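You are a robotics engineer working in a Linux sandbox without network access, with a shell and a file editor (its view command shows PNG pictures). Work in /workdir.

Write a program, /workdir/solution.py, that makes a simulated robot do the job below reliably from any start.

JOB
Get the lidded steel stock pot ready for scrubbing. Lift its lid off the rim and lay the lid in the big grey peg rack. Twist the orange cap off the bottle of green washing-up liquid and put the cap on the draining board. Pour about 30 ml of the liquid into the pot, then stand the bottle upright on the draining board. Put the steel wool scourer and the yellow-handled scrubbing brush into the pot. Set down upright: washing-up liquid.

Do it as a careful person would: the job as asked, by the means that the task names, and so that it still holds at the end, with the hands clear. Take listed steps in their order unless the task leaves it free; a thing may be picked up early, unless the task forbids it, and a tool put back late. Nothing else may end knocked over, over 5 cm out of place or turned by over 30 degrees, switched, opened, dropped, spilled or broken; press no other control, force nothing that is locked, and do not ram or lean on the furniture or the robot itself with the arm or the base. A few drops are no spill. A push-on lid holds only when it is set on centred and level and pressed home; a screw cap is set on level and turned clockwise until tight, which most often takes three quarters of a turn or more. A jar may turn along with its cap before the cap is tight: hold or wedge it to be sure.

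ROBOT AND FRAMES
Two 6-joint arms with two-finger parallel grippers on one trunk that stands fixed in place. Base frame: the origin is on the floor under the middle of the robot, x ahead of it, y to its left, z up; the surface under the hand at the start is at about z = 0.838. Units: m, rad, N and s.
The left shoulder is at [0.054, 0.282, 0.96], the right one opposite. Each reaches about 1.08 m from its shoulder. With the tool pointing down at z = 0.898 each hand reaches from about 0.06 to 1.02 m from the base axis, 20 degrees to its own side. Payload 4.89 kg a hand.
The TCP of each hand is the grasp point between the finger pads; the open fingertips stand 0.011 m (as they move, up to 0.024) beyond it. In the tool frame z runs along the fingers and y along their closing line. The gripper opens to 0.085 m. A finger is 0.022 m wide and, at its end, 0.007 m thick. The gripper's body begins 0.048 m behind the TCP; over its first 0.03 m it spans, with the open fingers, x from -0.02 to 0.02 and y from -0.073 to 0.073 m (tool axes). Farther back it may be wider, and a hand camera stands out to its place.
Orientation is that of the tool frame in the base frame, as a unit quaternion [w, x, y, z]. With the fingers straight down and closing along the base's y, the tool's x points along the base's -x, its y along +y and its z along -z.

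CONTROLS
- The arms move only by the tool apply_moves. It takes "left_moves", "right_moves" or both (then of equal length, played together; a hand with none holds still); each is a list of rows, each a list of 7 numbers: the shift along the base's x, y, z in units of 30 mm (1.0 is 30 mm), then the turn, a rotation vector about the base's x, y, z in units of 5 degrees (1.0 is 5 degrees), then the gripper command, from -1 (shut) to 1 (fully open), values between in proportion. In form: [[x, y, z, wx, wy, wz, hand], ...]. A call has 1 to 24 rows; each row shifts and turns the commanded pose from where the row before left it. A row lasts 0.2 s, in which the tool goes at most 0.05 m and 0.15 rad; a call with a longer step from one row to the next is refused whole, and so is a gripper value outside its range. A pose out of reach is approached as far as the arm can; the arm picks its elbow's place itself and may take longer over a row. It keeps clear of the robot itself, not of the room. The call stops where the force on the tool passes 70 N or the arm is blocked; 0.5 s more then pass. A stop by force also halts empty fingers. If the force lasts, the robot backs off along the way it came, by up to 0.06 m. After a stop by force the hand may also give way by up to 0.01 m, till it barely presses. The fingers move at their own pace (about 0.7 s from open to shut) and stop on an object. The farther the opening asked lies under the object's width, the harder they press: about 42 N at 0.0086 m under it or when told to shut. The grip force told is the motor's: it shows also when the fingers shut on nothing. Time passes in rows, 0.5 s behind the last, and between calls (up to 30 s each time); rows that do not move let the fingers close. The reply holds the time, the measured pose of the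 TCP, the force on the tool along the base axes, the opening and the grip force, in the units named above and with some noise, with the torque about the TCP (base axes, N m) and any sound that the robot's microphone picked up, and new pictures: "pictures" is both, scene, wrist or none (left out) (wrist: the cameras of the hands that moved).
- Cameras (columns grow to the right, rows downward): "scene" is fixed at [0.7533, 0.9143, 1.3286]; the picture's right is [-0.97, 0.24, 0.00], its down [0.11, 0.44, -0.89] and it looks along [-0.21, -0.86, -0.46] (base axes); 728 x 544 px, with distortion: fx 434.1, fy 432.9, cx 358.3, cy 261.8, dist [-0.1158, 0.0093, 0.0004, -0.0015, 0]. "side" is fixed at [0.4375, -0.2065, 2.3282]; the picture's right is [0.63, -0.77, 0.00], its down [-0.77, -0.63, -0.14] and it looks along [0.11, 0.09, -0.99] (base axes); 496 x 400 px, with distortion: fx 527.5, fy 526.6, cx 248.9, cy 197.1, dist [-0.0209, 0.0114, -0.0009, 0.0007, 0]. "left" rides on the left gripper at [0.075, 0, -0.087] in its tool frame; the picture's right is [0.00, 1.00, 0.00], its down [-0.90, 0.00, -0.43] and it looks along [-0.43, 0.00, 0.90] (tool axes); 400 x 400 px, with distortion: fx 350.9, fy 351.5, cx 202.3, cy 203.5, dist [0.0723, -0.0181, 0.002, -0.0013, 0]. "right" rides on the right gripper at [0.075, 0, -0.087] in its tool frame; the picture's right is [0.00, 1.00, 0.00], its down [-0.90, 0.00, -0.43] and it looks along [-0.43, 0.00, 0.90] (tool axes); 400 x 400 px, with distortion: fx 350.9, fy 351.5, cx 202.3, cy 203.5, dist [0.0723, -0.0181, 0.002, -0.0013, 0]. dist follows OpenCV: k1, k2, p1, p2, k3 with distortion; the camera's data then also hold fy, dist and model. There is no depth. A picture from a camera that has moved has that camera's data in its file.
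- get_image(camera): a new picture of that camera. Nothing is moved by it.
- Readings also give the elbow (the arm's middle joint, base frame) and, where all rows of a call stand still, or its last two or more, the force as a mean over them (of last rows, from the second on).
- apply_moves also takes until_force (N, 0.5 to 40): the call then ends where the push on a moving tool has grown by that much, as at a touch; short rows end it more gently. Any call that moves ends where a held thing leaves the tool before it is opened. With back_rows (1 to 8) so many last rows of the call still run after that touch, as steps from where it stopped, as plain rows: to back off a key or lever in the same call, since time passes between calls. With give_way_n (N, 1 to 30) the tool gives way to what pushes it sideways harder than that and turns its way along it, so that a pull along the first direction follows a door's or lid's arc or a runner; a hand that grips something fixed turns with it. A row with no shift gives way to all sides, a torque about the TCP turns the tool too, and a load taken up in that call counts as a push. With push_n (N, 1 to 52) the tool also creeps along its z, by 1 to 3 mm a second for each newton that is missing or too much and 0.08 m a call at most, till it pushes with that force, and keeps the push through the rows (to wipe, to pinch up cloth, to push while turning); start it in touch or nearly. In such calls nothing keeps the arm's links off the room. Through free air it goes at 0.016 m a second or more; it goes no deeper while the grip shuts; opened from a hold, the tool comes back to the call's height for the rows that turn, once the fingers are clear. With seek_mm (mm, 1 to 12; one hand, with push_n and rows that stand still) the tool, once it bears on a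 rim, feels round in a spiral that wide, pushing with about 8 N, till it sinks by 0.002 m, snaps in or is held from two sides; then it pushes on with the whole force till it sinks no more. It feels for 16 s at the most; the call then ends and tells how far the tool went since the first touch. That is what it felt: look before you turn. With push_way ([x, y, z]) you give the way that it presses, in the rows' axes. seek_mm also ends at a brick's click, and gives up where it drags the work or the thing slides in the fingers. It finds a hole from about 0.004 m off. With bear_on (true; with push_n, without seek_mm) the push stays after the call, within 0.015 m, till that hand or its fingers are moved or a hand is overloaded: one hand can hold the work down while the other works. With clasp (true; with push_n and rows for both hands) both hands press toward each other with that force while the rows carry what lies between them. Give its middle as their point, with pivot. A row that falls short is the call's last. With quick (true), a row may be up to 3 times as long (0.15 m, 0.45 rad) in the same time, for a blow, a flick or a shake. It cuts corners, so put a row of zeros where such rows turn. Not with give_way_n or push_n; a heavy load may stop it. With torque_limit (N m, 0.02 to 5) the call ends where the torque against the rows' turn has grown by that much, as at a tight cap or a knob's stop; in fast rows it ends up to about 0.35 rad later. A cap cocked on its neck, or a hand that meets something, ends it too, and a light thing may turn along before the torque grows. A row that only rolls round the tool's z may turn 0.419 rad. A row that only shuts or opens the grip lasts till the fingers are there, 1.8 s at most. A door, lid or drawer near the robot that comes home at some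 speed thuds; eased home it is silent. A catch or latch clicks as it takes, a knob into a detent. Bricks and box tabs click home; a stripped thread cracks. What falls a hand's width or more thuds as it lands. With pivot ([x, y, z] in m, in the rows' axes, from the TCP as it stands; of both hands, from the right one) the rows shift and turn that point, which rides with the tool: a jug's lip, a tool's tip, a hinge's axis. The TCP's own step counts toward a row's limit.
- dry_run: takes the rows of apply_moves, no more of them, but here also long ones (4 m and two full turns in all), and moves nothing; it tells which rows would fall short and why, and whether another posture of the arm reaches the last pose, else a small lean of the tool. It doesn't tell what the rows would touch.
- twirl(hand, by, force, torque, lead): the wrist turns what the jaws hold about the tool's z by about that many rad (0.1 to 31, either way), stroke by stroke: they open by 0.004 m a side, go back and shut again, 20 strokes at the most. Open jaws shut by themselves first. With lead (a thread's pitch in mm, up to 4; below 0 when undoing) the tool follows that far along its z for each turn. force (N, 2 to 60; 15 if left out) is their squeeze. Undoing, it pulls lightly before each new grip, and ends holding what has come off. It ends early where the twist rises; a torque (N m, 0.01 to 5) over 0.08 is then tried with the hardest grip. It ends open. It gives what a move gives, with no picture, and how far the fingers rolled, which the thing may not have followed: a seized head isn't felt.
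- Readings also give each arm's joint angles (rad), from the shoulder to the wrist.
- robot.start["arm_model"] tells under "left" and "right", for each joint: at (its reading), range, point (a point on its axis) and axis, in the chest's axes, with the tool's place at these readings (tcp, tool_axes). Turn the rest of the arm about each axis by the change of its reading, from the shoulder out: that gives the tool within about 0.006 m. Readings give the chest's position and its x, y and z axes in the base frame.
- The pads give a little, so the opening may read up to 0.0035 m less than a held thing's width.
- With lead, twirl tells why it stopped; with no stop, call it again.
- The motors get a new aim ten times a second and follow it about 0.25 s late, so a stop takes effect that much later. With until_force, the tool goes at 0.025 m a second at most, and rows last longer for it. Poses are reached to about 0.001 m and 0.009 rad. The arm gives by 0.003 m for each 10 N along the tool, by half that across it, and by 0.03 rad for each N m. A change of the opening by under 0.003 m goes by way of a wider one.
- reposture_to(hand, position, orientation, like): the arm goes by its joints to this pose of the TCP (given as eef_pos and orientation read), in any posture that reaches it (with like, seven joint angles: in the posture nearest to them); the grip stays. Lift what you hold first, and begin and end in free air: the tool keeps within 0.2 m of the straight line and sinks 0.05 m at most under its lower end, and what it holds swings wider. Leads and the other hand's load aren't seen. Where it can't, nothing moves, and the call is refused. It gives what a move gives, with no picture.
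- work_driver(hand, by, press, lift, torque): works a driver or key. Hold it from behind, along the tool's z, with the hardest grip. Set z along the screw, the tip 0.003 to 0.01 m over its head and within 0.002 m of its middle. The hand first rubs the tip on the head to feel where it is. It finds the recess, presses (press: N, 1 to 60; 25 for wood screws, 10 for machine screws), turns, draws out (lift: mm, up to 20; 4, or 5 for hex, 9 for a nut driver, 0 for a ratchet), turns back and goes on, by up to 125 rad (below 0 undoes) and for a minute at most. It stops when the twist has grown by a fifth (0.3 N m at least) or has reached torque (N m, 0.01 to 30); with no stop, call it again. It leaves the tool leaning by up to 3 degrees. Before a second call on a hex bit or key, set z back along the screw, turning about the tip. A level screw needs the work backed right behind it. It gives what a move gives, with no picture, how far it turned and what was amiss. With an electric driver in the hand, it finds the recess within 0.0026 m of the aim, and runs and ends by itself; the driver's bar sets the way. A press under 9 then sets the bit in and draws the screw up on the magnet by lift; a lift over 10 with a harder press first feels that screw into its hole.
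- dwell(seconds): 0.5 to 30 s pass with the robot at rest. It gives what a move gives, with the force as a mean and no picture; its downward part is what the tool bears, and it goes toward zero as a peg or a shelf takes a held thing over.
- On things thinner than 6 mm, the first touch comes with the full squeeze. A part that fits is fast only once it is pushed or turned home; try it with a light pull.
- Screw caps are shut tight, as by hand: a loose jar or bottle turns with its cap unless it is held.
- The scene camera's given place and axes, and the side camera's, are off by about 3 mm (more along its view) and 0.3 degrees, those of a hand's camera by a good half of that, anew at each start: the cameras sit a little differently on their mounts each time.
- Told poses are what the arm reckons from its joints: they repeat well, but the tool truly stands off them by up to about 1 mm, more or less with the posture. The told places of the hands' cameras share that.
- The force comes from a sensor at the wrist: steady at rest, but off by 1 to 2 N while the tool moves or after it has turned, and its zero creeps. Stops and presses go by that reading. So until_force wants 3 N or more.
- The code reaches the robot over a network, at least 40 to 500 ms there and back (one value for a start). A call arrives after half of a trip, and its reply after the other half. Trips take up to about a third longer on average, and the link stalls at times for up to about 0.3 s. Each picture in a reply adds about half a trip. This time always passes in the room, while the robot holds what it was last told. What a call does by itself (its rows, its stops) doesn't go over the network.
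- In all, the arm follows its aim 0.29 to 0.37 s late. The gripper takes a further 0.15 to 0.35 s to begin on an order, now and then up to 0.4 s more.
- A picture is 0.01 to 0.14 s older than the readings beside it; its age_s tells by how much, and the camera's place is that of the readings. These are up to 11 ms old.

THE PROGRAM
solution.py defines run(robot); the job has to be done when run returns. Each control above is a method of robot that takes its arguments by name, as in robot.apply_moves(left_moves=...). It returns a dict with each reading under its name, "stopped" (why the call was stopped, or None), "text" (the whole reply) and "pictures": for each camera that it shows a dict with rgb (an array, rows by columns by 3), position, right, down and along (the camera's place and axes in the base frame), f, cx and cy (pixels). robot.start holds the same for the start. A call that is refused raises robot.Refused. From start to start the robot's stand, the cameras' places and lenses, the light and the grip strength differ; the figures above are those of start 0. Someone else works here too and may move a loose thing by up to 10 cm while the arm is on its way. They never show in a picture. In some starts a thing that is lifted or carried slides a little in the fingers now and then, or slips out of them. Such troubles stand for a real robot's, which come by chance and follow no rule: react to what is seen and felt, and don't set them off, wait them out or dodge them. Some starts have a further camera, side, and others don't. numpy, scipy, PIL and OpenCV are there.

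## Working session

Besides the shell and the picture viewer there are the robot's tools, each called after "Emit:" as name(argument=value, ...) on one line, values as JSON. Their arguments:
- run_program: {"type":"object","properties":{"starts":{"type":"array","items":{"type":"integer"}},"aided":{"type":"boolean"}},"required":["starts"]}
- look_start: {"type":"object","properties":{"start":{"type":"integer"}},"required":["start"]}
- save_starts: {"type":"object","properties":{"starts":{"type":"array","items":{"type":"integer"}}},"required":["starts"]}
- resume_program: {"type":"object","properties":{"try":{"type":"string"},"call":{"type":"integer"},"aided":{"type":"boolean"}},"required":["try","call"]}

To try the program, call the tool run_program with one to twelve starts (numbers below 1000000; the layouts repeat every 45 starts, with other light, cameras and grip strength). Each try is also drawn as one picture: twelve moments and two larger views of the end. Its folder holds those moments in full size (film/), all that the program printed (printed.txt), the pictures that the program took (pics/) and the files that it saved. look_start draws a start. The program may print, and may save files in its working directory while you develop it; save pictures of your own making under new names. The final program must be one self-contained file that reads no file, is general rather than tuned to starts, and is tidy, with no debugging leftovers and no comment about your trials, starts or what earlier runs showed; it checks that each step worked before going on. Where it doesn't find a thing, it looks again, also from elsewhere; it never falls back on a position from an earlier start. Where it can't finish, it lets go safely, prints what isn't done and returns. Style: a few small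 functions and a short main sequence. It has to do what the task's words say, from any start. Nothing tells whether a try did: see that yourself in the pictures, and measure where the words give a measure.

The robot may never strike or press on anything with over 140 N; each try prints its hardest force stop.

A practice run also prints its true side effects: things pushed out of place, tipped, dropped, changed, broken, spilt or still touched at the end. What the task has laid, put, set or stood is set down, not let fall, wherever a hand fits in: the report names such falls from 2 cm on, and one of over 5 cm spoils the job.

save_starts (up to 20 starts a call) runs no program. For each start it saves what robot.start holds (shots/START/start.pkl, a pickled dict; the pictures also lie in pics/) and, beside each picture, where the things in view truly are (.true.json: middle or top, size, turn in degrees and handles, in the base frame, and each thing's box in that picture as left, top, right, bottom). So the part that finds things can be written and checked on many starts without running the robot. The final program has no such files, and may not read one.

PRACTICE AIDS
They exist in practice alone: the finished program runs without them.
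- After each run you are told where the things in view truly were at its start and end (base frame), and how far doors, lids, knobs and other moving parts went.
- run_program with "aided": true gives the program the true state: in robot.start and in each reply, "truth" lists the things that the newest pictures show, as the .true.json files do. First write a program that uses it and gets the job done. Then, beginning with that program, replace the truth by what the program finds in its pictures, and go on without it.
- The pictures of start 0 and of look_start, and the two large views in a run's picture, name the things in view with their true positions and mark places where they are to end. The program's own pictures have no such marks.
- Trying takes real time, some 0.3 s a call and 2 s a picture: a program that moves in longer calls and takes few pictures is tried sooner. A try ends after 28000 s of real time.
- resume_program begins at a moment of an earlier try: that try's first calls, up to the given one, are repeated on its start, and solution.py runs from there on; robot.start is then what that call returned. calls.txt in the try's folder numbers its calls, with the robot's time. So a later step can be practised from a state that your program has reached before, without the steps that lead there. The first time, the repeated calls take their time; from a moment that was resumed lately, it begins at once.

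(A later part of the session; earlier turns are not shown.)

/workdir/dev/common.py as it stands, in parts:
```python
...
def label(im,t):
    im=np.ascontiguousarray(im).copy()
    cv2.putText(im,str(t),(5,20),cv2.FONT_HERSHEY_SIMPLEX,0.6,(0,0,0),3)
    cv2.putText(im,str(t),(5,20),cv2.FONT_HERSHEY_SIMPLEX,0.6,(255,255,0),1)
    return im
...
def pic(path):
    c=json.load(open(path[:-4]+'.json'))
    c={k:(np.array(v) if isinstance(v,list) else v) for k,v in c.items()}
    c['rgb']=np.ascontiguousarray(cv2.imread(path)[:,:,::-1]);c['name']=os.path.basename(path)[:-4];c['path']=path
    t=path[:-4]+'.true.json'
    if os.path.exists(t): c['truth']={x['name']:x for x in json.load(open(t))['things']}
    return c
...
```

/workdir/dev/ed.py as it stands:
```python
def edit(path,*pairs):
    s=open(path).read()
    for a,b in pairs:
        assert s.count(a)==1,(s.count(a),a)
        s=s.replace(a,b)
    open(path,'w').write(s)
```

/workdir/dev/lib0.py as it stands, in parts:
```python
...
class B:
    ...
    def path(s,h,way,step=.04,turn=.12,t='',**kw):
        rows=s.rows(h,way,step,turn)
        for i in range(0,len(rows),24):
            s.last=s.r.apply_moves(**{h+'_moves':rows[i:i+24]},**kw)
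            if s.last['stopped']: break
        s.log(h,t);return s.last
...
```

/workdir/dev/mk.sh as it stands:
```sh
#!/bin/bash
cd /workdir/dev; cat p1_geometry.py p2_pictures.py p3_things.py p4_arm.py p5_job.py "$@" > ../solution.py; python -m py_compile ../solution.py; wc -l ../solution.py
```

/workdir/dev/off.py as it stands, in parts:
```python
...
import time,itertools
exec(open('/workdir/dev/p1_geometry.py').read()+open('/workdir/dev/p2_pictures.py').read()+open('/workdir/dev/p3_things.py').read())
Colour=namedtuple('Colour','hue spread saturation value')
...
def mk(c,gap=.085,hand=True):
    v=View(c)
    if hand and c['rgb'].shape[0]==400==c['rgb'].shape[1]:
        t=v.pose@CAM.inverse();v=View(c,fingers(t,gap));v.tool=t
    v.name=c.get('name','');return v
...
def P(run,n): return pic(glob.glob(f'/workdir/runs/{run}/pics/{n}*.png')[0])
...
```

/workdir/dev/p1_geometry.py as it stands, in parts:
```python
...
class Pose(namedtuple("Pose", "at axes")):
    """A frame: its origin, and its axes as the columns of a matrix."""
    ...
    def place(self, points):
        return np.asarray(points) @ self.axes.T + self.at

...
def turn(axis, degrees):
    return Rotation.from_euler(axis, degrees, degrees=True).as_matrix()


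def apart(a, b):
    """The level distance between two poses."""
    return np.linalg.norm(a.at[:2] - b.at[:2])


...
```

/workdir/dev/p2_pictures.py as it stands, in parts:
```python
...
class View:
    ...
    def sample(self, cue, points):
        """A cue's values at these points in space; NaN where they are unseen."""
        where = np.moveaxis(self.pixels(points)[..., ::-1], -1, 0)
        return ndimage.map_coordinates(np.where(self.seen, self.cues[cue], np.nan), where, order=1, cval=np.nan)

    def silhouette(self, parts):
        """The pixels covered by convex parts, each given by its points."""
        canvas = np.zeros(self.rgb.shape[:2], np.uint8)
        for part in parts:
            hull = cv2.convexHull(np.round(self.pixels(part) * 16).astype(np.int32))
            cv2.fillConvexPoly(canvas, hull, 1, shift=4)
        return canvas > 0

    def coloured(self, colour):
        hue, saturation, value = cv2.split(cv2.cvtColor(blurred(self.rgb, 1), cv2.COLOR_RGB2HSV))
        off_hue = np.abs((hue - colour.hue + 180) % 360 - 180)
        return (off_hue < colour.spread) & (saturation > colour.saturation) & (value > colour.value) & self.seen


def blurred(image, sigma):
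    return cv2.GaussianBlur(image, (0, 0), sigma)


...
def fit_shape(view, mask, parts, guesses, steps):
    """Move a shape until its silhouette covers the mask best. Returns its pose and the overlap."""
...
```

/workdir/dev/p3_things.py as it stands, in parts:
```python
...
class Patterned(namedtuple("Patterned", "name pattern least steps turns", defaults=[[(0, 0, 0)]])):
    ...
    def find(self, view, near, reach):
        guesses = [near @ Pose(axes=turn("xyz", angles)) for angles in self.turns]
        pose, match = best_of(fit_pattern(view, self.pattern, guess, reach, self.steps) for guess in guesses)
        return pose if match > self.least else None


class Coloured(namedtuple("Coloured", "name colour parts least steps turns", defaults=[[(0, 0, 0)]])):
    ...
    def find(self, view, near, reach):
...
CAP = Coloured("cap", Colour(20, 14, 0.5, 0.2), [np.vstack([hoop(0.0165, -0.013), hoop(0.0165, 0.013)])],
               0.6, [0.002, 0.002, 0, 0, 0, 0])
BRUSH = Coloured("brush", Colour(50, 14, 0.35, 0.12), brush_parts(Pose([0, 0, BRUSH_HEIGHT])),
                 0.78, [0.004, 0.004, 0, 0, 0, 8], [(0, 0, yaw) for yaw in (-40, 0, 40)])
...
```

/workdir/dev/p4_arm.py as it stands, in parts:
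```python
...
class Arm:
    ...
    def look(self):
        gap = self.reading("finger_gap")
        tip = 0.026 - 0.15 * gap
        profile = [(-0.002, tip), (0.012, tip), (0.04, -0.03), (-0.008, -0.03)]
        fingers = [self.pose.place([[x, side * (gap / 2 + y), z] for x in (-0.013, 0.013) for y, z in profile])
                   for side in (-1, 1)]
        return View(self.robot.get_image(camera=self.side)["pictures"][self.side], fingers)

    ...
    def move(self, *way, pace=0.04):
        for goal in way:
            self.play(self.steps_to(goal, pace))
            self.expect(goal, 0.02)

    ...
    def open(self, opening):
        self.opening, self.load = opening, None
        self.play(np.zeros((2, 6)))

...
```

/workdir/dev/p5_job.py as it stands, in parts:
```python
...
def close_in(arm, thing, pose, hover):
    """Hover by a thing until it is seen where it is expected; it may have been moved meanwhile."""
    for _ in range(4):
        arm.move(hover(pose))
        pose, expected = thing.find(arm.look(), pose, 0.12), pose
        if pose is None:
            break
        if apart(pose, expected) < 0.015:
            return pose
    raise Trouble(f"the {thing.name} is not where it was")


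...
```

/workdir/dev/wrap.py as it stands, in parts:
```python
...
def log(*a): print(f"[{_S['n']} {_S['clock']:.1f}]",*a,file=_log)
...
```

View /workdir/view/a1.png

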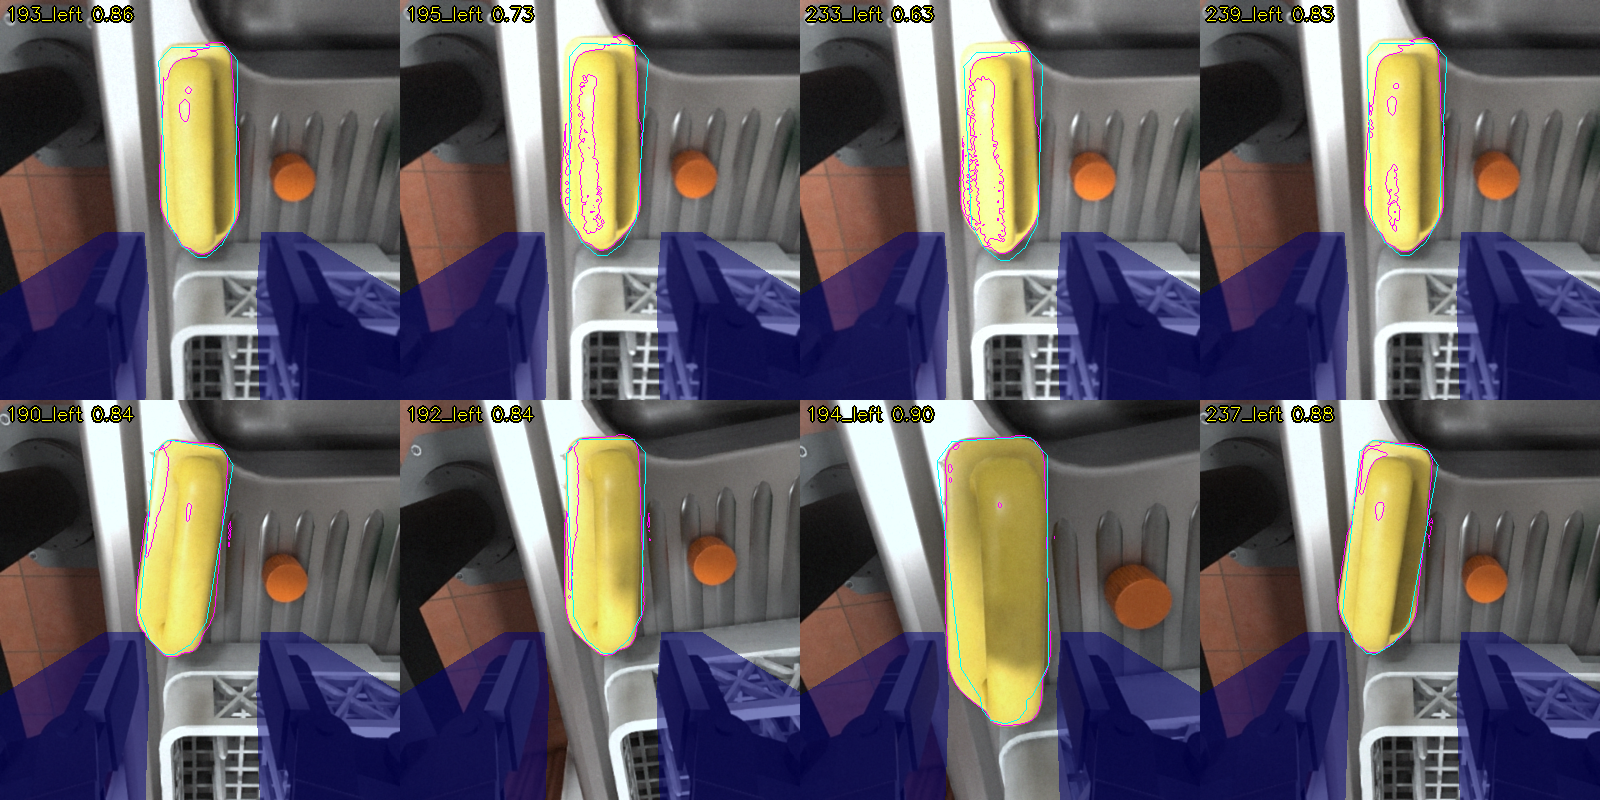

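```bash
cd /workdir/dev; python - <<'E'
from ed import edit
edit('p2_pictures.py',
('''        return (off_hue < colour.spread) & (saturation > colour.saturation) & (value > colour.value) & self.seen
''','''        palest = colour.saturation * np.interp(value, [0.75, 0.95], [1, 0.45])     # glare bleaches colours
        return (off_hue < colour.spread) & (saturation > palest) & (value > colour.value) & self.seen
'''))
edit('p5_job.py',
('''    for _ in range(4):
        arm.move(hover(pose))
        pose, expected = thing.find(arm.look(), pose, 0.12), pose
        if pose is None:
            break
        if apart(pose, expected) < 0.015:
            return pose
''','''    for _ in range(4):
        arm.move(hover(pose))
        seen = thing.find(arm.look(), pose, 0.12)
        if seen and apart(seen, pose) < 0.015:
            return seen
        pose = seen or pose
'''))
E
cat > replay.py <<'E'
"""pairs each FIND log line with its picture, and refits offline"""
from off import *
import re,sys
def finds(run):
    d=f'/workdir/runs/{run}';pics=[p for p in sorted(glob.glob(d+'/pics/*.png')) if '/000_' not in p]
    L=open(d+'/log.txt').read().split('\n');moves={int(m[1]) for l in L if (m:=re.match(r'\[(\d+) [\d.]+\] (mv|dwell|twirl)',l))}
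    last=max(int(m[1]) for l in L if (m:=re.match(r'\[(\d+) ',l)))
    idx=dict(zip([n for n in range(1,last+1) if n not in moves],pics));gap={'l':.085,'r':.085};W={}
    for l in L:
        if m:=re.match(r'\[\d+ [\d.]+\] \w+ (\w) .* gap ([\d.-]+)',l): gap[m[1]]=float(m[2])
        if m:=re.match(r'\[(\d+) ([\d.]+)\]\s+TRUE (.*) \[(.*)\] (\S+) (\S+)',l): W[m[3]]=(np.array(eval(m[4])),float(m[5]),float(m[6]))
        if m:=re.match(r'\[(\d+) [\d.]+\] FIND (.*) (ok|MISS) (\S+) \[(.*)\] yaw (\S+) tilt (\S+)',l):
            f=idx[int(m[1])];cam=f.split('_')[-1][0]
            yield dict(n=int(m[1]),name=m[2],ok=m[3]=='ok',m=float(m[4]),pose=Pose(np.array(m[5].split(),float),turn('z',float(m[6]))),tilt=float(m[7]),file=f,cam=cam,gap=gap.get(cam,0),W=dict(W),run=run)
def allfinds(g): return [f for d in sorted(glob.glob(f'/workdir/runs/{g}')) if os.path.exists(d+'/log.txt') for f in finds(os.path.basename(d))]
E
cat > t20.py <<'E'
from replay import *
R={}
for f in allfinds(sys.argv[1]):
    if f['name'] in('brush','cap') and f['m']>0 and f['pose'].at[2]>.8 and f['tilt']==0:
        T=BRUSH if f['name']=='brush' else CAP
        v=mk(pic(f['file']),f['gap']);blobs=ndimage.label(v.coloured(T.colour))[0]
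        s=v.silhouette([f['pose'].place(q) for q in T.parts]);k=np.bincount(blobs[s&(blobs>0)]).argmax()
        p,o=fit_shape(v,blobs==k,T.parts,[f['pose']],T.steps)
        R.setdefault((f['name'],f['cam'],round(f['pose'].at[2],2)),[]).append((f['m'],o,apart(p,f['pose'])*1e3))
for k,r in R.items():
    r=np.array(r);print(k,len(r),'old',np.percentile(r[:,0],[0,10,50]).round(2),'new',np.percentile(r[:,1],[0,10,50]).round(2),'worst change',(r[:,1]-r[:,0]).min().round(2),'shift',r[:,2].max().round(1))
E
(python t20.py '01[34]_*' > /tmp/a.txt & python t20.py '015_*' > /tmp/b.txt; wait); cat /tmp/a.txt /tmp/b.txt
```

```text
('cap', 'r', np.float64(1.07)) 38 old [0.16 0.23 0.96] new [0.16 0.23 0.96] worst change -0.0 shift 0.8
('cap', 'r', np.float64(0.85)) 23 old [0.41 0.5  0.92] new [0.41 0.49 0.92] worst change -0.01 shift 0.6
('brush', 'r', np.float64(0.92)) 72 old [0.47 0.55 0.79] new [0.47 0.55 0.79] worst change -0.0 shift 1.9
('brush', 'r', np.float64(0.84)) 9 old [0.95 0.95 0.96] new [0.95 0.95 0.96] worst change -0.0 shift 0.1
('brush', 'l', np.float64(0.84)) 30 old [0.85 0.86 0.87] new [0.88 0.89 0.92] worst change -0.0 shift 0.8
('cap', 'r', np.float64(1.07)) 24 old [0.94 0.94 0.96] new [0.94 0.94 0.96] worst change -0.01 shift 0.6
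('cap', 'r', np.float64(0.85)) 12 old [0.89 0.9  0.92] new [0.89 0.9  0.92] worst change -0.0 shift 0.4
('brush', 'r', np.float64(0.92)) 27 old [0.92 0.94 0.94] new [0.92 0.94 0.94] worst change -0.0 shift 0.4
('brush', 'r', np.float64(0.84)) 9 old [0.86 0.92 0.96] new [0.86 0.93 0.97] worst change -0.0 shift 0.2
('brush', 'l', np.float64(0.84)) 33 old [0.63 0.83 0.88] new [0.62 0.86 0.92] worst change -0.01 shift 4.2
```

```bash
cd /workdir/dev; cat > t21.py <<'E'
from off import *
for n in('193','195','233'):
    c=P('015_start118',n);v=mk(c,.045);h=cv2.cvtColor(blurred(v.rgb,1),cv2.COLOR_RGB2HSV)
    for x,y in((190,150),(175,50),(168,150),(215,150),(228,150),(243,150),(155,150)): print(n,(x,y),c['rgb'][y,x],h[y,x].round(2))
E
python t21.py
```

```text
193 (190, 150) [248 234 137] [56.11  0.43  0.96]
193 (175, 50) [250 245 174] [61.99  0.29  0.97]
193 (168, 150) [247 228 124] [54.23  0.48  0.95]
193 (215, 150) [107  89  38] [45.75  0.63  0.43]
193 (228, 150) [161 136  72] [46.54  0.55  0.62]
193 (243, 150) [77 70 66] [31.34  0.13  0.29]
193 (155, 150) [82 77 71] [34.78  0.14  0.31]
195 (190, 150) [255 255 165] [64.61  0.37  1.01]
195 (175, 50) [252 254 222] [73.32  0.14  1.01]
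195 (168, 150) [255 255 147] [63.88  0.42  1.01]
195 (215, 150) [187 160  78] [47.93  0.59  0.7 ]
195 (228, 150) [166 140  72] [45.69  0.56  0.63]
195 (243, 150) [72 64 55] [34.39  0.22  0.29]
195 (155, 150) [92 85 78] [30.14  0.14  0.36]
233 (190, 150) [249 250 162] [65.35  0.36  1.  ]
233 (175, 50) [255 253 203] [68.57  0.2   1.01]
233 (168, 150) [252 251 145] [63.73  0.42  1.  ]
233 (215, 150) [127 102  43] [44.8   0.63  0.52]
233 (228, 150) [189 164  86] [47.68  0.55  0.73]
233 (243, 150) [87 81 75] [32.16  0.13  0.34]
233 (155, 150) [99 92 84] [34.7   0.14  0.37]
```

```bash
cd /workdir/dev; sed -i 's/Colour(50, 14, 0.35, 0.12)/Colour(56, 20, 0.35, 0.12)/' p3_things.py; python t20.py '015_*' > /tmp/b.txt & cd /workdir/dev; cat > puddle.py <<'E'
from replay import *
for d in sorted(sum((glob.glob(f'/workdir/runs/{g}') for g in sys.argv[1:]),[])):
    run=os.path.basename(d);L=open(d+'/log.txt').read();lv=[(int(a),float(b)) for a,b in re.findall(r'\[(\d+) [\d.]+\] LEVEL (\S+)',L)]
    pb=re.search(r'\[(\d+) [\d.]+\] ===== put_brush',L);o=[]
    for f in finds(run):
        if f['name']=='open pot' and (not pb or f['n']<int(pb[1])):
            v=mk(pic(f['file']));g=np.array([[x,y,0] for x in np.arange(-.11,.11,.001) for y in np.arange(-.11,.11,.001) if np.hypot(x,y)<.108])+[f['pose'].at[0]+.01,f['pose'].at[1]+.004,.56]
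            a=(v.sample('green',g)>6).sum()/100;l=[b for n,b in lv if n<f['n']][-1]
            if a>5:o.append(f'area {a:.0f} read {(lv[0][1]-l)*3570:.1f}')
    print(run,[b for _,b in lv][:4],o)
E
python puddle.py '014_*' '015_start11?'; wait; cat /tmp/b.txt
```

```text
014_start0 [0.1127, 0.1124, 0.1071, 0.1071] ['area 68 read 20.0', 'area 93 read 30.3']
014_start1 [0.1111, 0.1109, 0.1064] ['area 54 read 16.8', 'area 54 read 16.8']
014_start12 [0.1114, 0.1115, 0.1113, 0.1113] ['area 57 read 16.8', 'area 58 read 16.8', 'area 11 read 16.8']
014_start13 [0.1103, 0.1103, 0.1054] ['area 61 read 17.5', 'area 62 read 17.5']
014_start3 [0.1125, 0.1124, 0.1095, 0.1097] ['area 38 read 10.7', 'area 92 read 30.7']
014_start4 [0.1119, 0.1117, 0.1085, 0.1083] ['area 41 read 12.1', 'area 125 read 46.8']
014_start5 [0.1118, 0.112, 0.1034, 0.1034] ['area 99 read 30.0', 'area 120 read 42.1']
014_start6 [0.1139, 0.114, 0.1079, 0.1078] ['area 81 read 21.4', 'area 118 read 37.1']
014_start8 [0.1132, 0.1132, 0.1085] ['area 60 read 16.8', 'area 60 read 16.8']
014_start9 [0.1119, 0.1121, 0.1095, 0.1095] ['area 35 read 8.6', 'area 54 read 14.3', 'area 117 read 42.8']
015_start110 [0.1108, 0.1106, 0.1021] ['area 93 read 31.1']
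015_start111 [0.1113, 0.1115, 0.1026] ['area 100 read 31.1']
015_start112 [0.1108, 0.1108, 0.1032] ['area 81 read 27.1']
015_start113 [0.1119, 0.1121, 0.1045] ['area 81 read 26.4']
015_start114 [0.1113, 0.1111, 0.103] ['area 92 read 29.6']
015_start115 [0.1128, 0.113, 0.104] ['area 100 read 31.4']
015_start116 [0.1109, 0.1108, 0.1021] ['area 95 read 31.4']
015_start117 [0.1131, 0.113, 0.1127, 0.1127] ['area 90 read 31.8']
015_start118 [0.1099, 0.1094, 0.1026] ['area 75 read 26.1']
('cap', 'r', np.float64(1.07)) 24 old [0.94 0.94 0.96] new [0.94 0.94 0.96] worst change -0.01 shift 0.6
('cap', 'r', np.float64(0.85)) 12 old [0.89 0.9  0.92] new [0.89 0.9  0.92] worst change -0.0 shift 0.4
('brush', 'r', np.float64(0.92)) 27 old [0.92 0.94 0.94] new [0.92 0.94 0.94] worst change -0.0 shift 0.4
('brush', 'r', np.float64(0.84)) 9 old [0.86 0.92 0.96] new [0.86 0.93 0.96] worst change -0.0 shift 0.2
('brush', 'l', np.float64(0.84)) 33 old [0.63 0.83 0.88] new [0.9  0.91 0.93] worst change -0.0 shift 6.8
```

```bash
cd /workdir && dev/mk.sh && wc -l solution.py && cat solution.py | sed -n 1,420p
```

```text
791 ../solution.py
791 solution.py
"""Get the stock pot ready for scrubbing: lid off, a dose of liquid in, scourer and brush in."""
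from collections import namedtuple
from contextlib import contextmanager

import cv2
import numpy as np
from scipy import ndimage, optimize
from scipy.spatial.transform import Rotation


# ---------------------------------------------------------------- geometry

class Pose(namedtuple("Pose", "at axes")):
    """A frame: its origin, and its axes as the columns of a matrix."""

    def __new__(cls, at=(0, 0, 0), axes=np.eye(3)):
        return super().__new__(cls, np.array(at, float), axes)

    def __matmul__(self, other):
        return Pose(self.place(other.at), self.axes @ other.axes)

    def __add__(self, shift):
        return Pose(self.at + shift, self.axes)

    def place(self, points):
        return np.asarray(points) @ self.axes.T + self.at

    def inverse(self):
        return Pose(-self.at @ self.axes, self.axes.T)

    def back(self, distance):
        return self + -distance * self.axes[:, 2]

    def at_height(self, z):
        return Pose([*self.at[:2], z], self.axes)

    @property
    def yaw(self):
        return np.degrees(np.arctan2(self.axes[1, 0], self.axes[0, 0]))

    @property
    def tilt(self):
        return np.degrees(np.arccos(np.clip(self.axes[2, 2], -1, 1)))


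def turn(axis, degrees):
    return Rotation.from_euler(axis, degrees, degrees=True).as_matrix()


def apart(a, b):
    """The level distance between two poses."""
    return np.linalg.norm(a.at[:2] - b.at[:2])


def oval(half_x, half_y, z=0.0, count=48):
    angles = np.linspace(0, 2 * np.pi, count, endpoint=False)
    return np.stack([half_x * np.cos(angles), half_y * np.sin(angles), np.full(count, z)], 1)


def hoop(radius, z=0.0):
    return oval(radius, radius, z)


def square(half, length):
    """Points on the middle stretch of each side of a square."""
    side = np.array([[half, t, 0] for t in np.linspace(-length / 2, length / 2, 24)])
    return np.vstack([side @ turn("z", degrees) for degrees in (0, 90, 180, 270)])


# ---------------------------------------------------------------- pictures

class View:
    """One picture with its camera; what the given finger boxes cover counts as unseen."""

    def __init__(self, camera, fingers=()):
        self.pose = Pose(camera["position"], np.array([camera[k] for k in ("right", "down", "along")]).T)
        self.focal = np.array([camera["f"], camera.get("fy", camera["f"])])
        self.centre = np.array([camera["cx"], camera["cy"]])
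        self.lens = np.array(camera.get("dist", np.zeros(5)), float)
        self.rgb = white_balanced(camera["rgb"])
        self.seen = ~self.silhouette(fingers)
        self.cues = cues(self.rgb)

    def pixels(self, points):
        local = self.pose.inverse().place(points)
        x, y = np.moveaxis(np.clip(local[..., :2] / np.maximum(local[..., 2:], 1e-3), -1.5, 1.5), -1, 0)
        k1, k2, p1, p2, k3 = self.lens
        r2 = x * x + y * y
        gain = 1 + r2 * (k1 + r2 * (k2 + r2 * k3)) + 2 * p1 * y + 2 * p2 * x
        return np.stack([x * gain + p2 * r2, y * gain + p1 * r2], -1) * self.focal + self.centre

    def on_level(self, pixels, z):
        """Where the rays through these pixels meet the level z."""
        bent = (np.reshape(pixels, (-1, 1, 2)) - self.centre) / self.focal
        flat = cv2.undistortPoints(bent, np.eye(3), self.lens)[:, 0]
        rays = np.c_[flat, np.ones(len(flat))] @ self.pose.axes.T
        return self.pose.at + rays * (z - self.pose.at[2]) / rays[:, 2:]

    def sample(self, cue, points):
        """A cue's values at these points in space; NaN where they are unseen."""
        where = np.moveaxis(self.pixels(points)[..., ::-1], -1, 0)
        return ndimage.map_coordinates(np.where(self.seen, self.cues[cue], np.nan), where, order=1, cval=np.nan)

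    def silhouette(self, parts):
        """The pixels covered by convex parts, each given by its points."""
        canvas = np.zeros(self.rgb.shape[:2], np.uint8)
        for part in parts:
            hull = cv2.convexHull(np.round(self.pixels(part) * 16).astype(np.int32))
            cv2.fillConvexPoly(canvas, hull, 1, shift=4)
        return canvas > 0

    def coloured(self, colour):
        hue, saturation, value = cv2.split(cv2.cvtColor(blurred(self.rgb, 1), cv2.COLOR_RGB2HSV))
        off_hue = np.abs((hue - colour.hue + 180) % 360 - 180)
        palest = colour.saturation * np.interp(value, [0.75, 0.95], [1, 0.45])     # glare bleaches colours
        return (off_hue < colour.spread) & (saturation > palest) & (value > colour.value) & self.seen


def blurred(image, sigma):
    return cv2.GaussianBlur(image, (0, 0), sigma)


def white_balanced(rgb):
    """The picture scaled to 0..1 so that the steel and tiles in it come out grey."""
    rgb = np.asarray(rgb, np.float32) / 255
    high, low = rgb.max(2), rgb.min(2)
    pale = rgb[(low > 0.8 * high) & (high > 0.25) & (high < 0.95)]
    return rgb / np.median(pale / pale.mean(1, keepdims=True), axis=0) if len(pale) > 2000 else rgb


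def cues(rgb):
    """Maps of brightness, fine texture, tiny highlights and greenness that hardly change with the light."""
    shade = np.log(blurred(rgb.mean(2), 0.8) + 0.06)
    corners = np.sqrt(np.abs(cv2.cornerMinEigenVal(shade, 7)))
    strokes = (np.ones((1, 7)), np.ones((7, 1)), np.eye(5), np.eye(5)[::-1])
    specks = np.min([cv2.morphologyEx(shade, cv2.MORPH_TOPHAT, np.uint8(stroke)) for stroke in strokes], 0)
    red, green, _ = cv2.split(np.log(blurred(rgb, 1.5) + 0.03))
    return {"shade": 6 * shade, "speckle": np.log(blurred(corners, 1) + 0.015),
            "glitter": np.log(blurred(specks, 4) + 0.008), "green": 15 * (green - red)}


def refine(score, pose, steps):
    """The best-scoring pose near this one. Steps are x, y, z in m and turns in degrees; 0 holds one fixed."""
    moves = np.diag(steps)[np.flatnonzero(steps)]

    def moved(amounts):
        change = amounts @ moves
        return Pose(pose.at + change[:3], turn("xyz", change[3:]) @ pose.axes)

    simplex = np.vstack([np.zeros(len(moves)), np.eye(len(moves))])
    best = optimize.minimize(lambda amounts: -score(moved(amounts)), simplex[0], method="Nelder-Mead",
                             options={"initial_simplex": simplex, "xatol": 0.03, "fatol": 1e-3, "maxfev": 400})
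    return moved(best.x), -best.fun


def pattern_match(view, pattern, pose, shifts=np.zeros((1, 3))):
    """How well, from -1 to 1, the view shows a pattern at the pose moved by each of the shifts."""
    matches = []
    for cue, high, low in pattern:
        high, low = pose.place(high) + shifts[:, None], pose.place(low) + shifts[:, None]
        steps = view.sample(cue, high) - view.sample(cue, low)
        matches.append(np.nansum(np.tanh(steps), 1) / np.maximum(np.isfinite(steps).sum(1), 0.6 * steps.shape[1]))
    return np.mean(matches, 0)


def fit_pattern(view, pattern, guess, reach, steps):
    """Search around the guess, on its level, for a pattern. Returns its refined pose and its match."""
    xs, ys = (np.arange(-r, r + 1e-6, 0.005) for r in np.broadcast_to(reach, 2))
    shifts = np.array([[x, y, 0] for x in xs for y in ys])
    start = guess + shifts[pattern_match(view, pattern, guess, shifts).argmax()]
    return refine(lambda pose: pattern_match(view, pattern, pose)[0], start, steps)


def fit_shape(view, mask, parts, guesses, steps):
    """Move a shape until its silhouette covers the mask best. Returns its pose and the overlap."""
    def overlap(pose):
        shape = view.silhouette([pose.place(part) for part in parts]) & view.seen
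        return np.count_nonzero(shape & mask) / np.count_nonzero(shape | mask)

    rough, _ = best_of(refine(overlap, guess, steps) for guess in sorted(guesses, key=overlap)[-6:])
    return refine(overlap, rough, np.divide(steps, -2))


def best_of(fits):
    return max(fits, key=lambda fit: fit[1])


# ---------------------------------------------------------------- the things and how they look

Colour = namedtuple("Colour", "hue spread saturation value")


class Patterned(namedtuple("Patterned", "name pattern least steps turns", defaults=[[(0, 0, 0)]])):
    """A thing known by contrasts: each is a cue, points where it is high and points where it is low."""

    def find(self, view, near, reach):
        guesses = [near @ Pose(axes=turn("xyz", angles)) for angles in self.turns]
        pose, match = best_of(fit_pattern(view, self.pattern, guess, reach, self.steps) for guess in guesses)
        return pose if match > self.least else None


class Coloured(namedtuple("Coloured", "name colour parts least steps turns", defaults=[[(0, 0, 0)]])):
    """A thing known by its colour and by its shape, which is made of convex parts."""

    def find(self, view, near, reach):
        blobs = ndimage.label(view.coloured(self.colour))[0]
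        areas = np.bincount(blobs[blobs > 0])
        offset = np.vstack(self.parts).mean(0)
        middle = near @ Pose(offset)
        for label in sorted(np.flatnonzero(areas > 100), key=lambda label: -areas[label]):
            mask = blobs == label
            blob = Pose(view.on_level(np.argwhere(mask).mean(0)[::-1], middle.at[2])[0], near.axes)
            if apart(blob, middle) < reach:
                guesses = [blob @ Pose(axes=turn("xyz", angles)) @ Pose(-offset) for angles in self.turns]
                pose, overlap = fit_shape(view, mask, self.parts, [near, *guesses], self.steps)
                if overlap > self.least:
                    return pose
        return None


def bottle_flanks(low, high, margin):
    """Points just beside the bottle's outline as its narrow side shows it."""
    heights = np.linspace(low, high, 24)
    half = np.interp(heights, [0.153, 0.2], [0.028, 0.011]) + margin
    return np.vstack([np.c_[side * half, 0 * heights, heights] for side in (-1, 1)])


def brush_parts(handle):
    """The brush's back and loop handle, given the pose of the handle's middle; the nose points along x."""
    outline = [(-0.071, 0.018), (-0.063, 0.026), (0.056, 0.027), (0.079, 0.017), (0.0915, 0.004)]
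    back = np.array([[x, side * y, z] for x, y in outline for side in (-1, 1) for z in (-0.048, -0.04)])
    bend = [(0.057, -0.04, 0), (0.055, -0.012, 15), (0.052, -0.003, 50), (0.042, 0, 90)]
    rings = [oval(0.01, 0.012, 0, 10) @ turn("y", end * angle).T + [-end * x, 0, z]
             for end in (1, -1) for x, z, angle in bend[::end]]
    return [handle.place(part) for part in (back, *map(np.vstack, zip(rings, rings[1:])))]


POT_DEPTH = 0.186
BRUSH_HEIGHT = 0.075    # from the bristles' ends to the middle of the handle
CAP_HEIGHT = 0.231      # from the bottle's foot to the middle of its cap
MOUTH_HEIGHT = 0.241
ML_PER_METRE = 3570     # what the bottle holds per height of liquid

RACK = Patterned("rack", [("speckle", square(0.21, 0.4), square(0.275, 0.4)),
                          ("shade", square(0.243, 0.45), square(0.251, 0.45)),
                          ("shade", square(0.241, 0.45), square(0.233, 0.45))], 0.45, [0.003, 0.003, 0, 0, 0, 1])
KNOB = Patterned("lid's knob", [("speckle", hoop(0.016, -0.008), hoop(radius, -0.008)) for radius in (0.026, 0.06)],
                 0.55, [0.003, 0.003, 0, 0, 0, 0])
LID = Patterned("lid", [*KNOB.pattern,
                        ("speckle", hoop(0.016, -0.008), hoop(0.1, -0.045)),
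                        ("shade", hoop(0.1205, -0.054), hoop(0.1245, -0.054)),
                        ("speckle", hoop(0.127, -0.054), hoop(0.112, -0.054))], 0.45, KNOB.steps)
POT_RIM = Patterned("pot's rim", [("shade", hoop(0.12), hoop(0.124)),
                                  ("shade", hoop(0.117), hoop(0.13)),
                                  ("shade", hoop(0.1185), hoop(0.112))], 0.38, [0.003, 0.003, 0, 0, 0, 0])
POT = Patterned("open pot", [*POT_RIM.pattern, ("shade", hoop(0.109, -POT_DEPTH), hoop(0.115, -POT_DEPTH))],
                0.5, [0.003, 0.003, 0.005, 2, 2, 0], [(0, 0, 0), (3, 0, 0), (-3, 0, 0), (0, 3, 0), (0, -3, 0)])
BOTTLE = Patterned("bottle", [("green", bottle_flanks(0.125, 0.2, -0.0015), bottle_flanks(0.125, 0.2, 0.0015)),
                              ("green", bottle_flanks(0.125, 0.2, -0.005), bottle_flanks(0.125, 0.2, 0.005)),
                              ("green", bottle_flanks(0.03, 0.1, -0.012), bottle_flanks(0.03, 0.1, 0.005))],
                   0.5, [0.003, 0.005, 0, 0, 0, 0])
SCOURER = Patterned("scourer", [("glitter", oval(0.047, 0.025), oval(0.068, 0.045)),
                                ("glitter", oval(0.03, 0.015), oval(0.075, 0.052)),
                                ("shade", oval(0.068, 0.045), oval(0.044, 0.023))],
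                    0.52, [0.003, 0.003, 0, 0, 0, 10], [(0, 0, yaw) for yaw in range(-90, 90, 30)])
WET_SCOURER = SCOURER._replace(pattern=SCOURER.pattern[:2], least=0.4)
CAP = Coloured("cap", Colour(20, 14, 0.5, 0.2), [np.vstack([hoop(0.0165, -0.013), hoop(0.0165, 0.013)])],
               0.6, [0.002, 0.002, 0, 0, 0, 0])
BRUSH = Coloured("brush", Colour(56, 20, 0.35, 0.12), brush_parts(Pose([0, 0, BRUSH_HEIGHT])),
                 0.78, [0.004, 0.004, 0, 0, 0, 8], [(0, 0, yaw) for yaw in (-40, 0, 40)])
HELD_BRUSH = BRUSH._replace(parts=brush_parts(Pose()), steps=[0.004, 0.004, 0.004, 8, 8, 8], turns=[])
FALLEN_BRUSH = BRUSH._replace(name="fallen brush", parts=brush_parts(Pose([0, 0.03, 0.02], turn("x", -95))),
                              least=0.55, turns=[(0, 0, yaw) for yaw in range(0, 360, 30)])
ANY_BRUSH = BRUSH._replace(least=0.35)


# ---------------------------------------------------------------- the arms

WIDE_OPEN = 0.085
CRUISE_Z = 1.13         # an empty hand passes over everything on the counter
CARRY_Z = 1.2           # and so does a load
DOWN = np.diag([-1.0, 1.0, -1.0])
PEERING = turn("y", 15) @ DOWN                      # the hand's camera looks down
SIDEWAYS = turn("x", -70) @ turn("z", -90) @ DOWN   # nearly level, from the sink toward the rack

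Load = namedtuple("Load", "name width opening rest")


class Trouble(Exception):
    """Something did not go as planned."""


class Arm:
    def __init__(self, robot, side, home):
        self.robot, self.side, self.home = robot, side, home
        self.reply, self.opening, self.load = robot.start, WIDE_OPEN, None

    def reading(self, name):
        return self.reply[f"{self.side}_{name}"]

    @property
    def pose(self):
        return Pose(self.reading("eef_pos"), Rotation.from_quat(np.roll(self.reading("orientation"), -1)).as_matrix())

    def holding(self):
        return self.load is not None and 0.6 < self.reading("finger_gap") / self.load.width < 1.2

    def look(self):
        gap = self.reading("finger_gap")
        tip = 0.026 - 0.15 * gap
        profile = [(-0.002, tip), (0.012, tip), (0.04, -0.03), (-0.008, -0.03)]
        fingers = [self.pose.place([[x, side * (gap / 2 + y), z] for x in (-0.013, 0.013) for y, z in profile])
                   for side in (-1, 1)]
        return View(self.robot.get_image(camera=self.side)["pictures"][self.side], fingers)

    def play(self, steps, **options):
        """Play steps of shift (m) and turn (degrees). Returns why the robot stopped early, or None."""
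        units, grip = np.repeat([0.03, 5], 3), 2 * self.opening / WIDE_OPEN - 1
        rows = [[*(step / units).tolist(), grip] for step in steps]
        for first in range(0, len(rows), 24):
            self.reply = self.robot.apply_moves(**{f"{self.side}_moves": rows[first:first + 24]}, **options)
            if self.reply["stopped"]:
                break
        if self.load and not self.holding():
            raise Trouble(f"the {self.load.name} is not in the fingers")
        return self.reply["stopped"]

    def steps_to(self, goal, pace):
        shift = goal.at - self.pose.at
        spin = Rotation.from_matrix(goal.axes @ self.pose.axes.T).as_rotvec(degrees=True)
        count = int(max(np.linalg.norm(shift) / pace, np.linalg.norm(spin) / 8)) + 1
        return [np.r_[shift, spin] / count] * count

    def expect(self, goal, slack):
        if np.linalg.norm(goal.at - self.pose.at) > slack:
            raise Trouble(f"the {self.side} hand fell short: {self.reply['stopped'] or 'out of reach'}")

    def move(self, *way, pace=0.04):
        for goal in way:
            self.play(self.steps_to(goal, pace))
            self.expect(goal, 0.02)

    def travel(self, goal, height=CRUISE_Z):
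        """Move up, across and down again."""
        ends = [self.pose, goal] if apart(self.pose, goal) > 0.03 else []
        self.move(*[end.at_height(height) for end in ends if end.at[2] < height], goal)

    def feel(self, goal, force=5):
        """Move slowly, up to the first touch. Returns whether there was one."""
        return bool(self.play(self.steps_to(goal, 0.004), until_force=force))

    def reach(self, goal, force=5):
        self.feel(goal, force)
        self.expect(goal, 0.008)

    def touch(self, goal, force=5):
        """Feel toward the goal and a little beyond, until the hand or its load bears on something there."""
        way = goal.at - self.pose.at
        if not self.feel(goal + way / np.linalg.norm(way) * 0.03, force):
            raise Trouble(f"the {self.side} hand felt nothing under it")
        self.expect(goal, 0.055)

    def open(self, opening):
        self.opening, self.load = opening, None
        self.play(np.zeros((2, 6)))

    def grasp(self, name, width, rest=None):
        """Shut on a thing. In trouble it goes to the rest pose, by default back where it was taken."""
        self.load, self.opening = Load(name, width, self.opening, rest or self.pose), 0
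        self.play(np.zeros((3, 6)))

    def release(self, opening=None, back=0.1):
        self.open(opening or self.load.opening)
        self.move(self.pose.back(back), pace=0.025)

    def put_down(self, goal, height):
        self.travel(goal + [0, 0, 0.06], height)
        self.touch(goal)

    def withdraw(self):
        """Set down what is still held, let go and move clear."""
        self.reply = self.robot.dwell(seconds=1)
        if self.holding() and np.linalg.norm(self.pose.at - self.load.rest.at) > 0.003:
            with tolerating(self.robot):
                self.put_down(self.load.rest, CARRY_Z)
        if self.load:
            self.open(self.load.opening)
        if self.pose.at[2] < CRUISE_Z:
            self.feel(self.pose.back(0.09), 15)
        self.travel(self.home)


@contextmanager
def tolerating(robot):
    try:
        yield
    except (Trouble, robot.Refused) as trouble:
        print(f"Trouble: {trouble}")


# ---------------------------------------------------------------- finding things

BOARD_Z = 0.84
RACK_RIM_Z = BOARD_Z + 0.102
PEGS_Z = BOARD_Z + 0.085
POT_RIM_Z = BOARD_Z - 0.094
KNOB_HEIGHT = 0.054

# Parts of the sink unit, and places to put things, measured from the middle of the rack.
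SINK = (-0.02, 0.64)
FREE_BOARD = (0, 0.326)
LID_PLACE = (-0.024, 0.1035)
CAP_PLACE = (-0.14, 0.322)
BRUSH_PLACE = (-0.212, 0.355)


class Job:
    """The arms, and what has been seen so far."""

    def __init__(self, robot):
```

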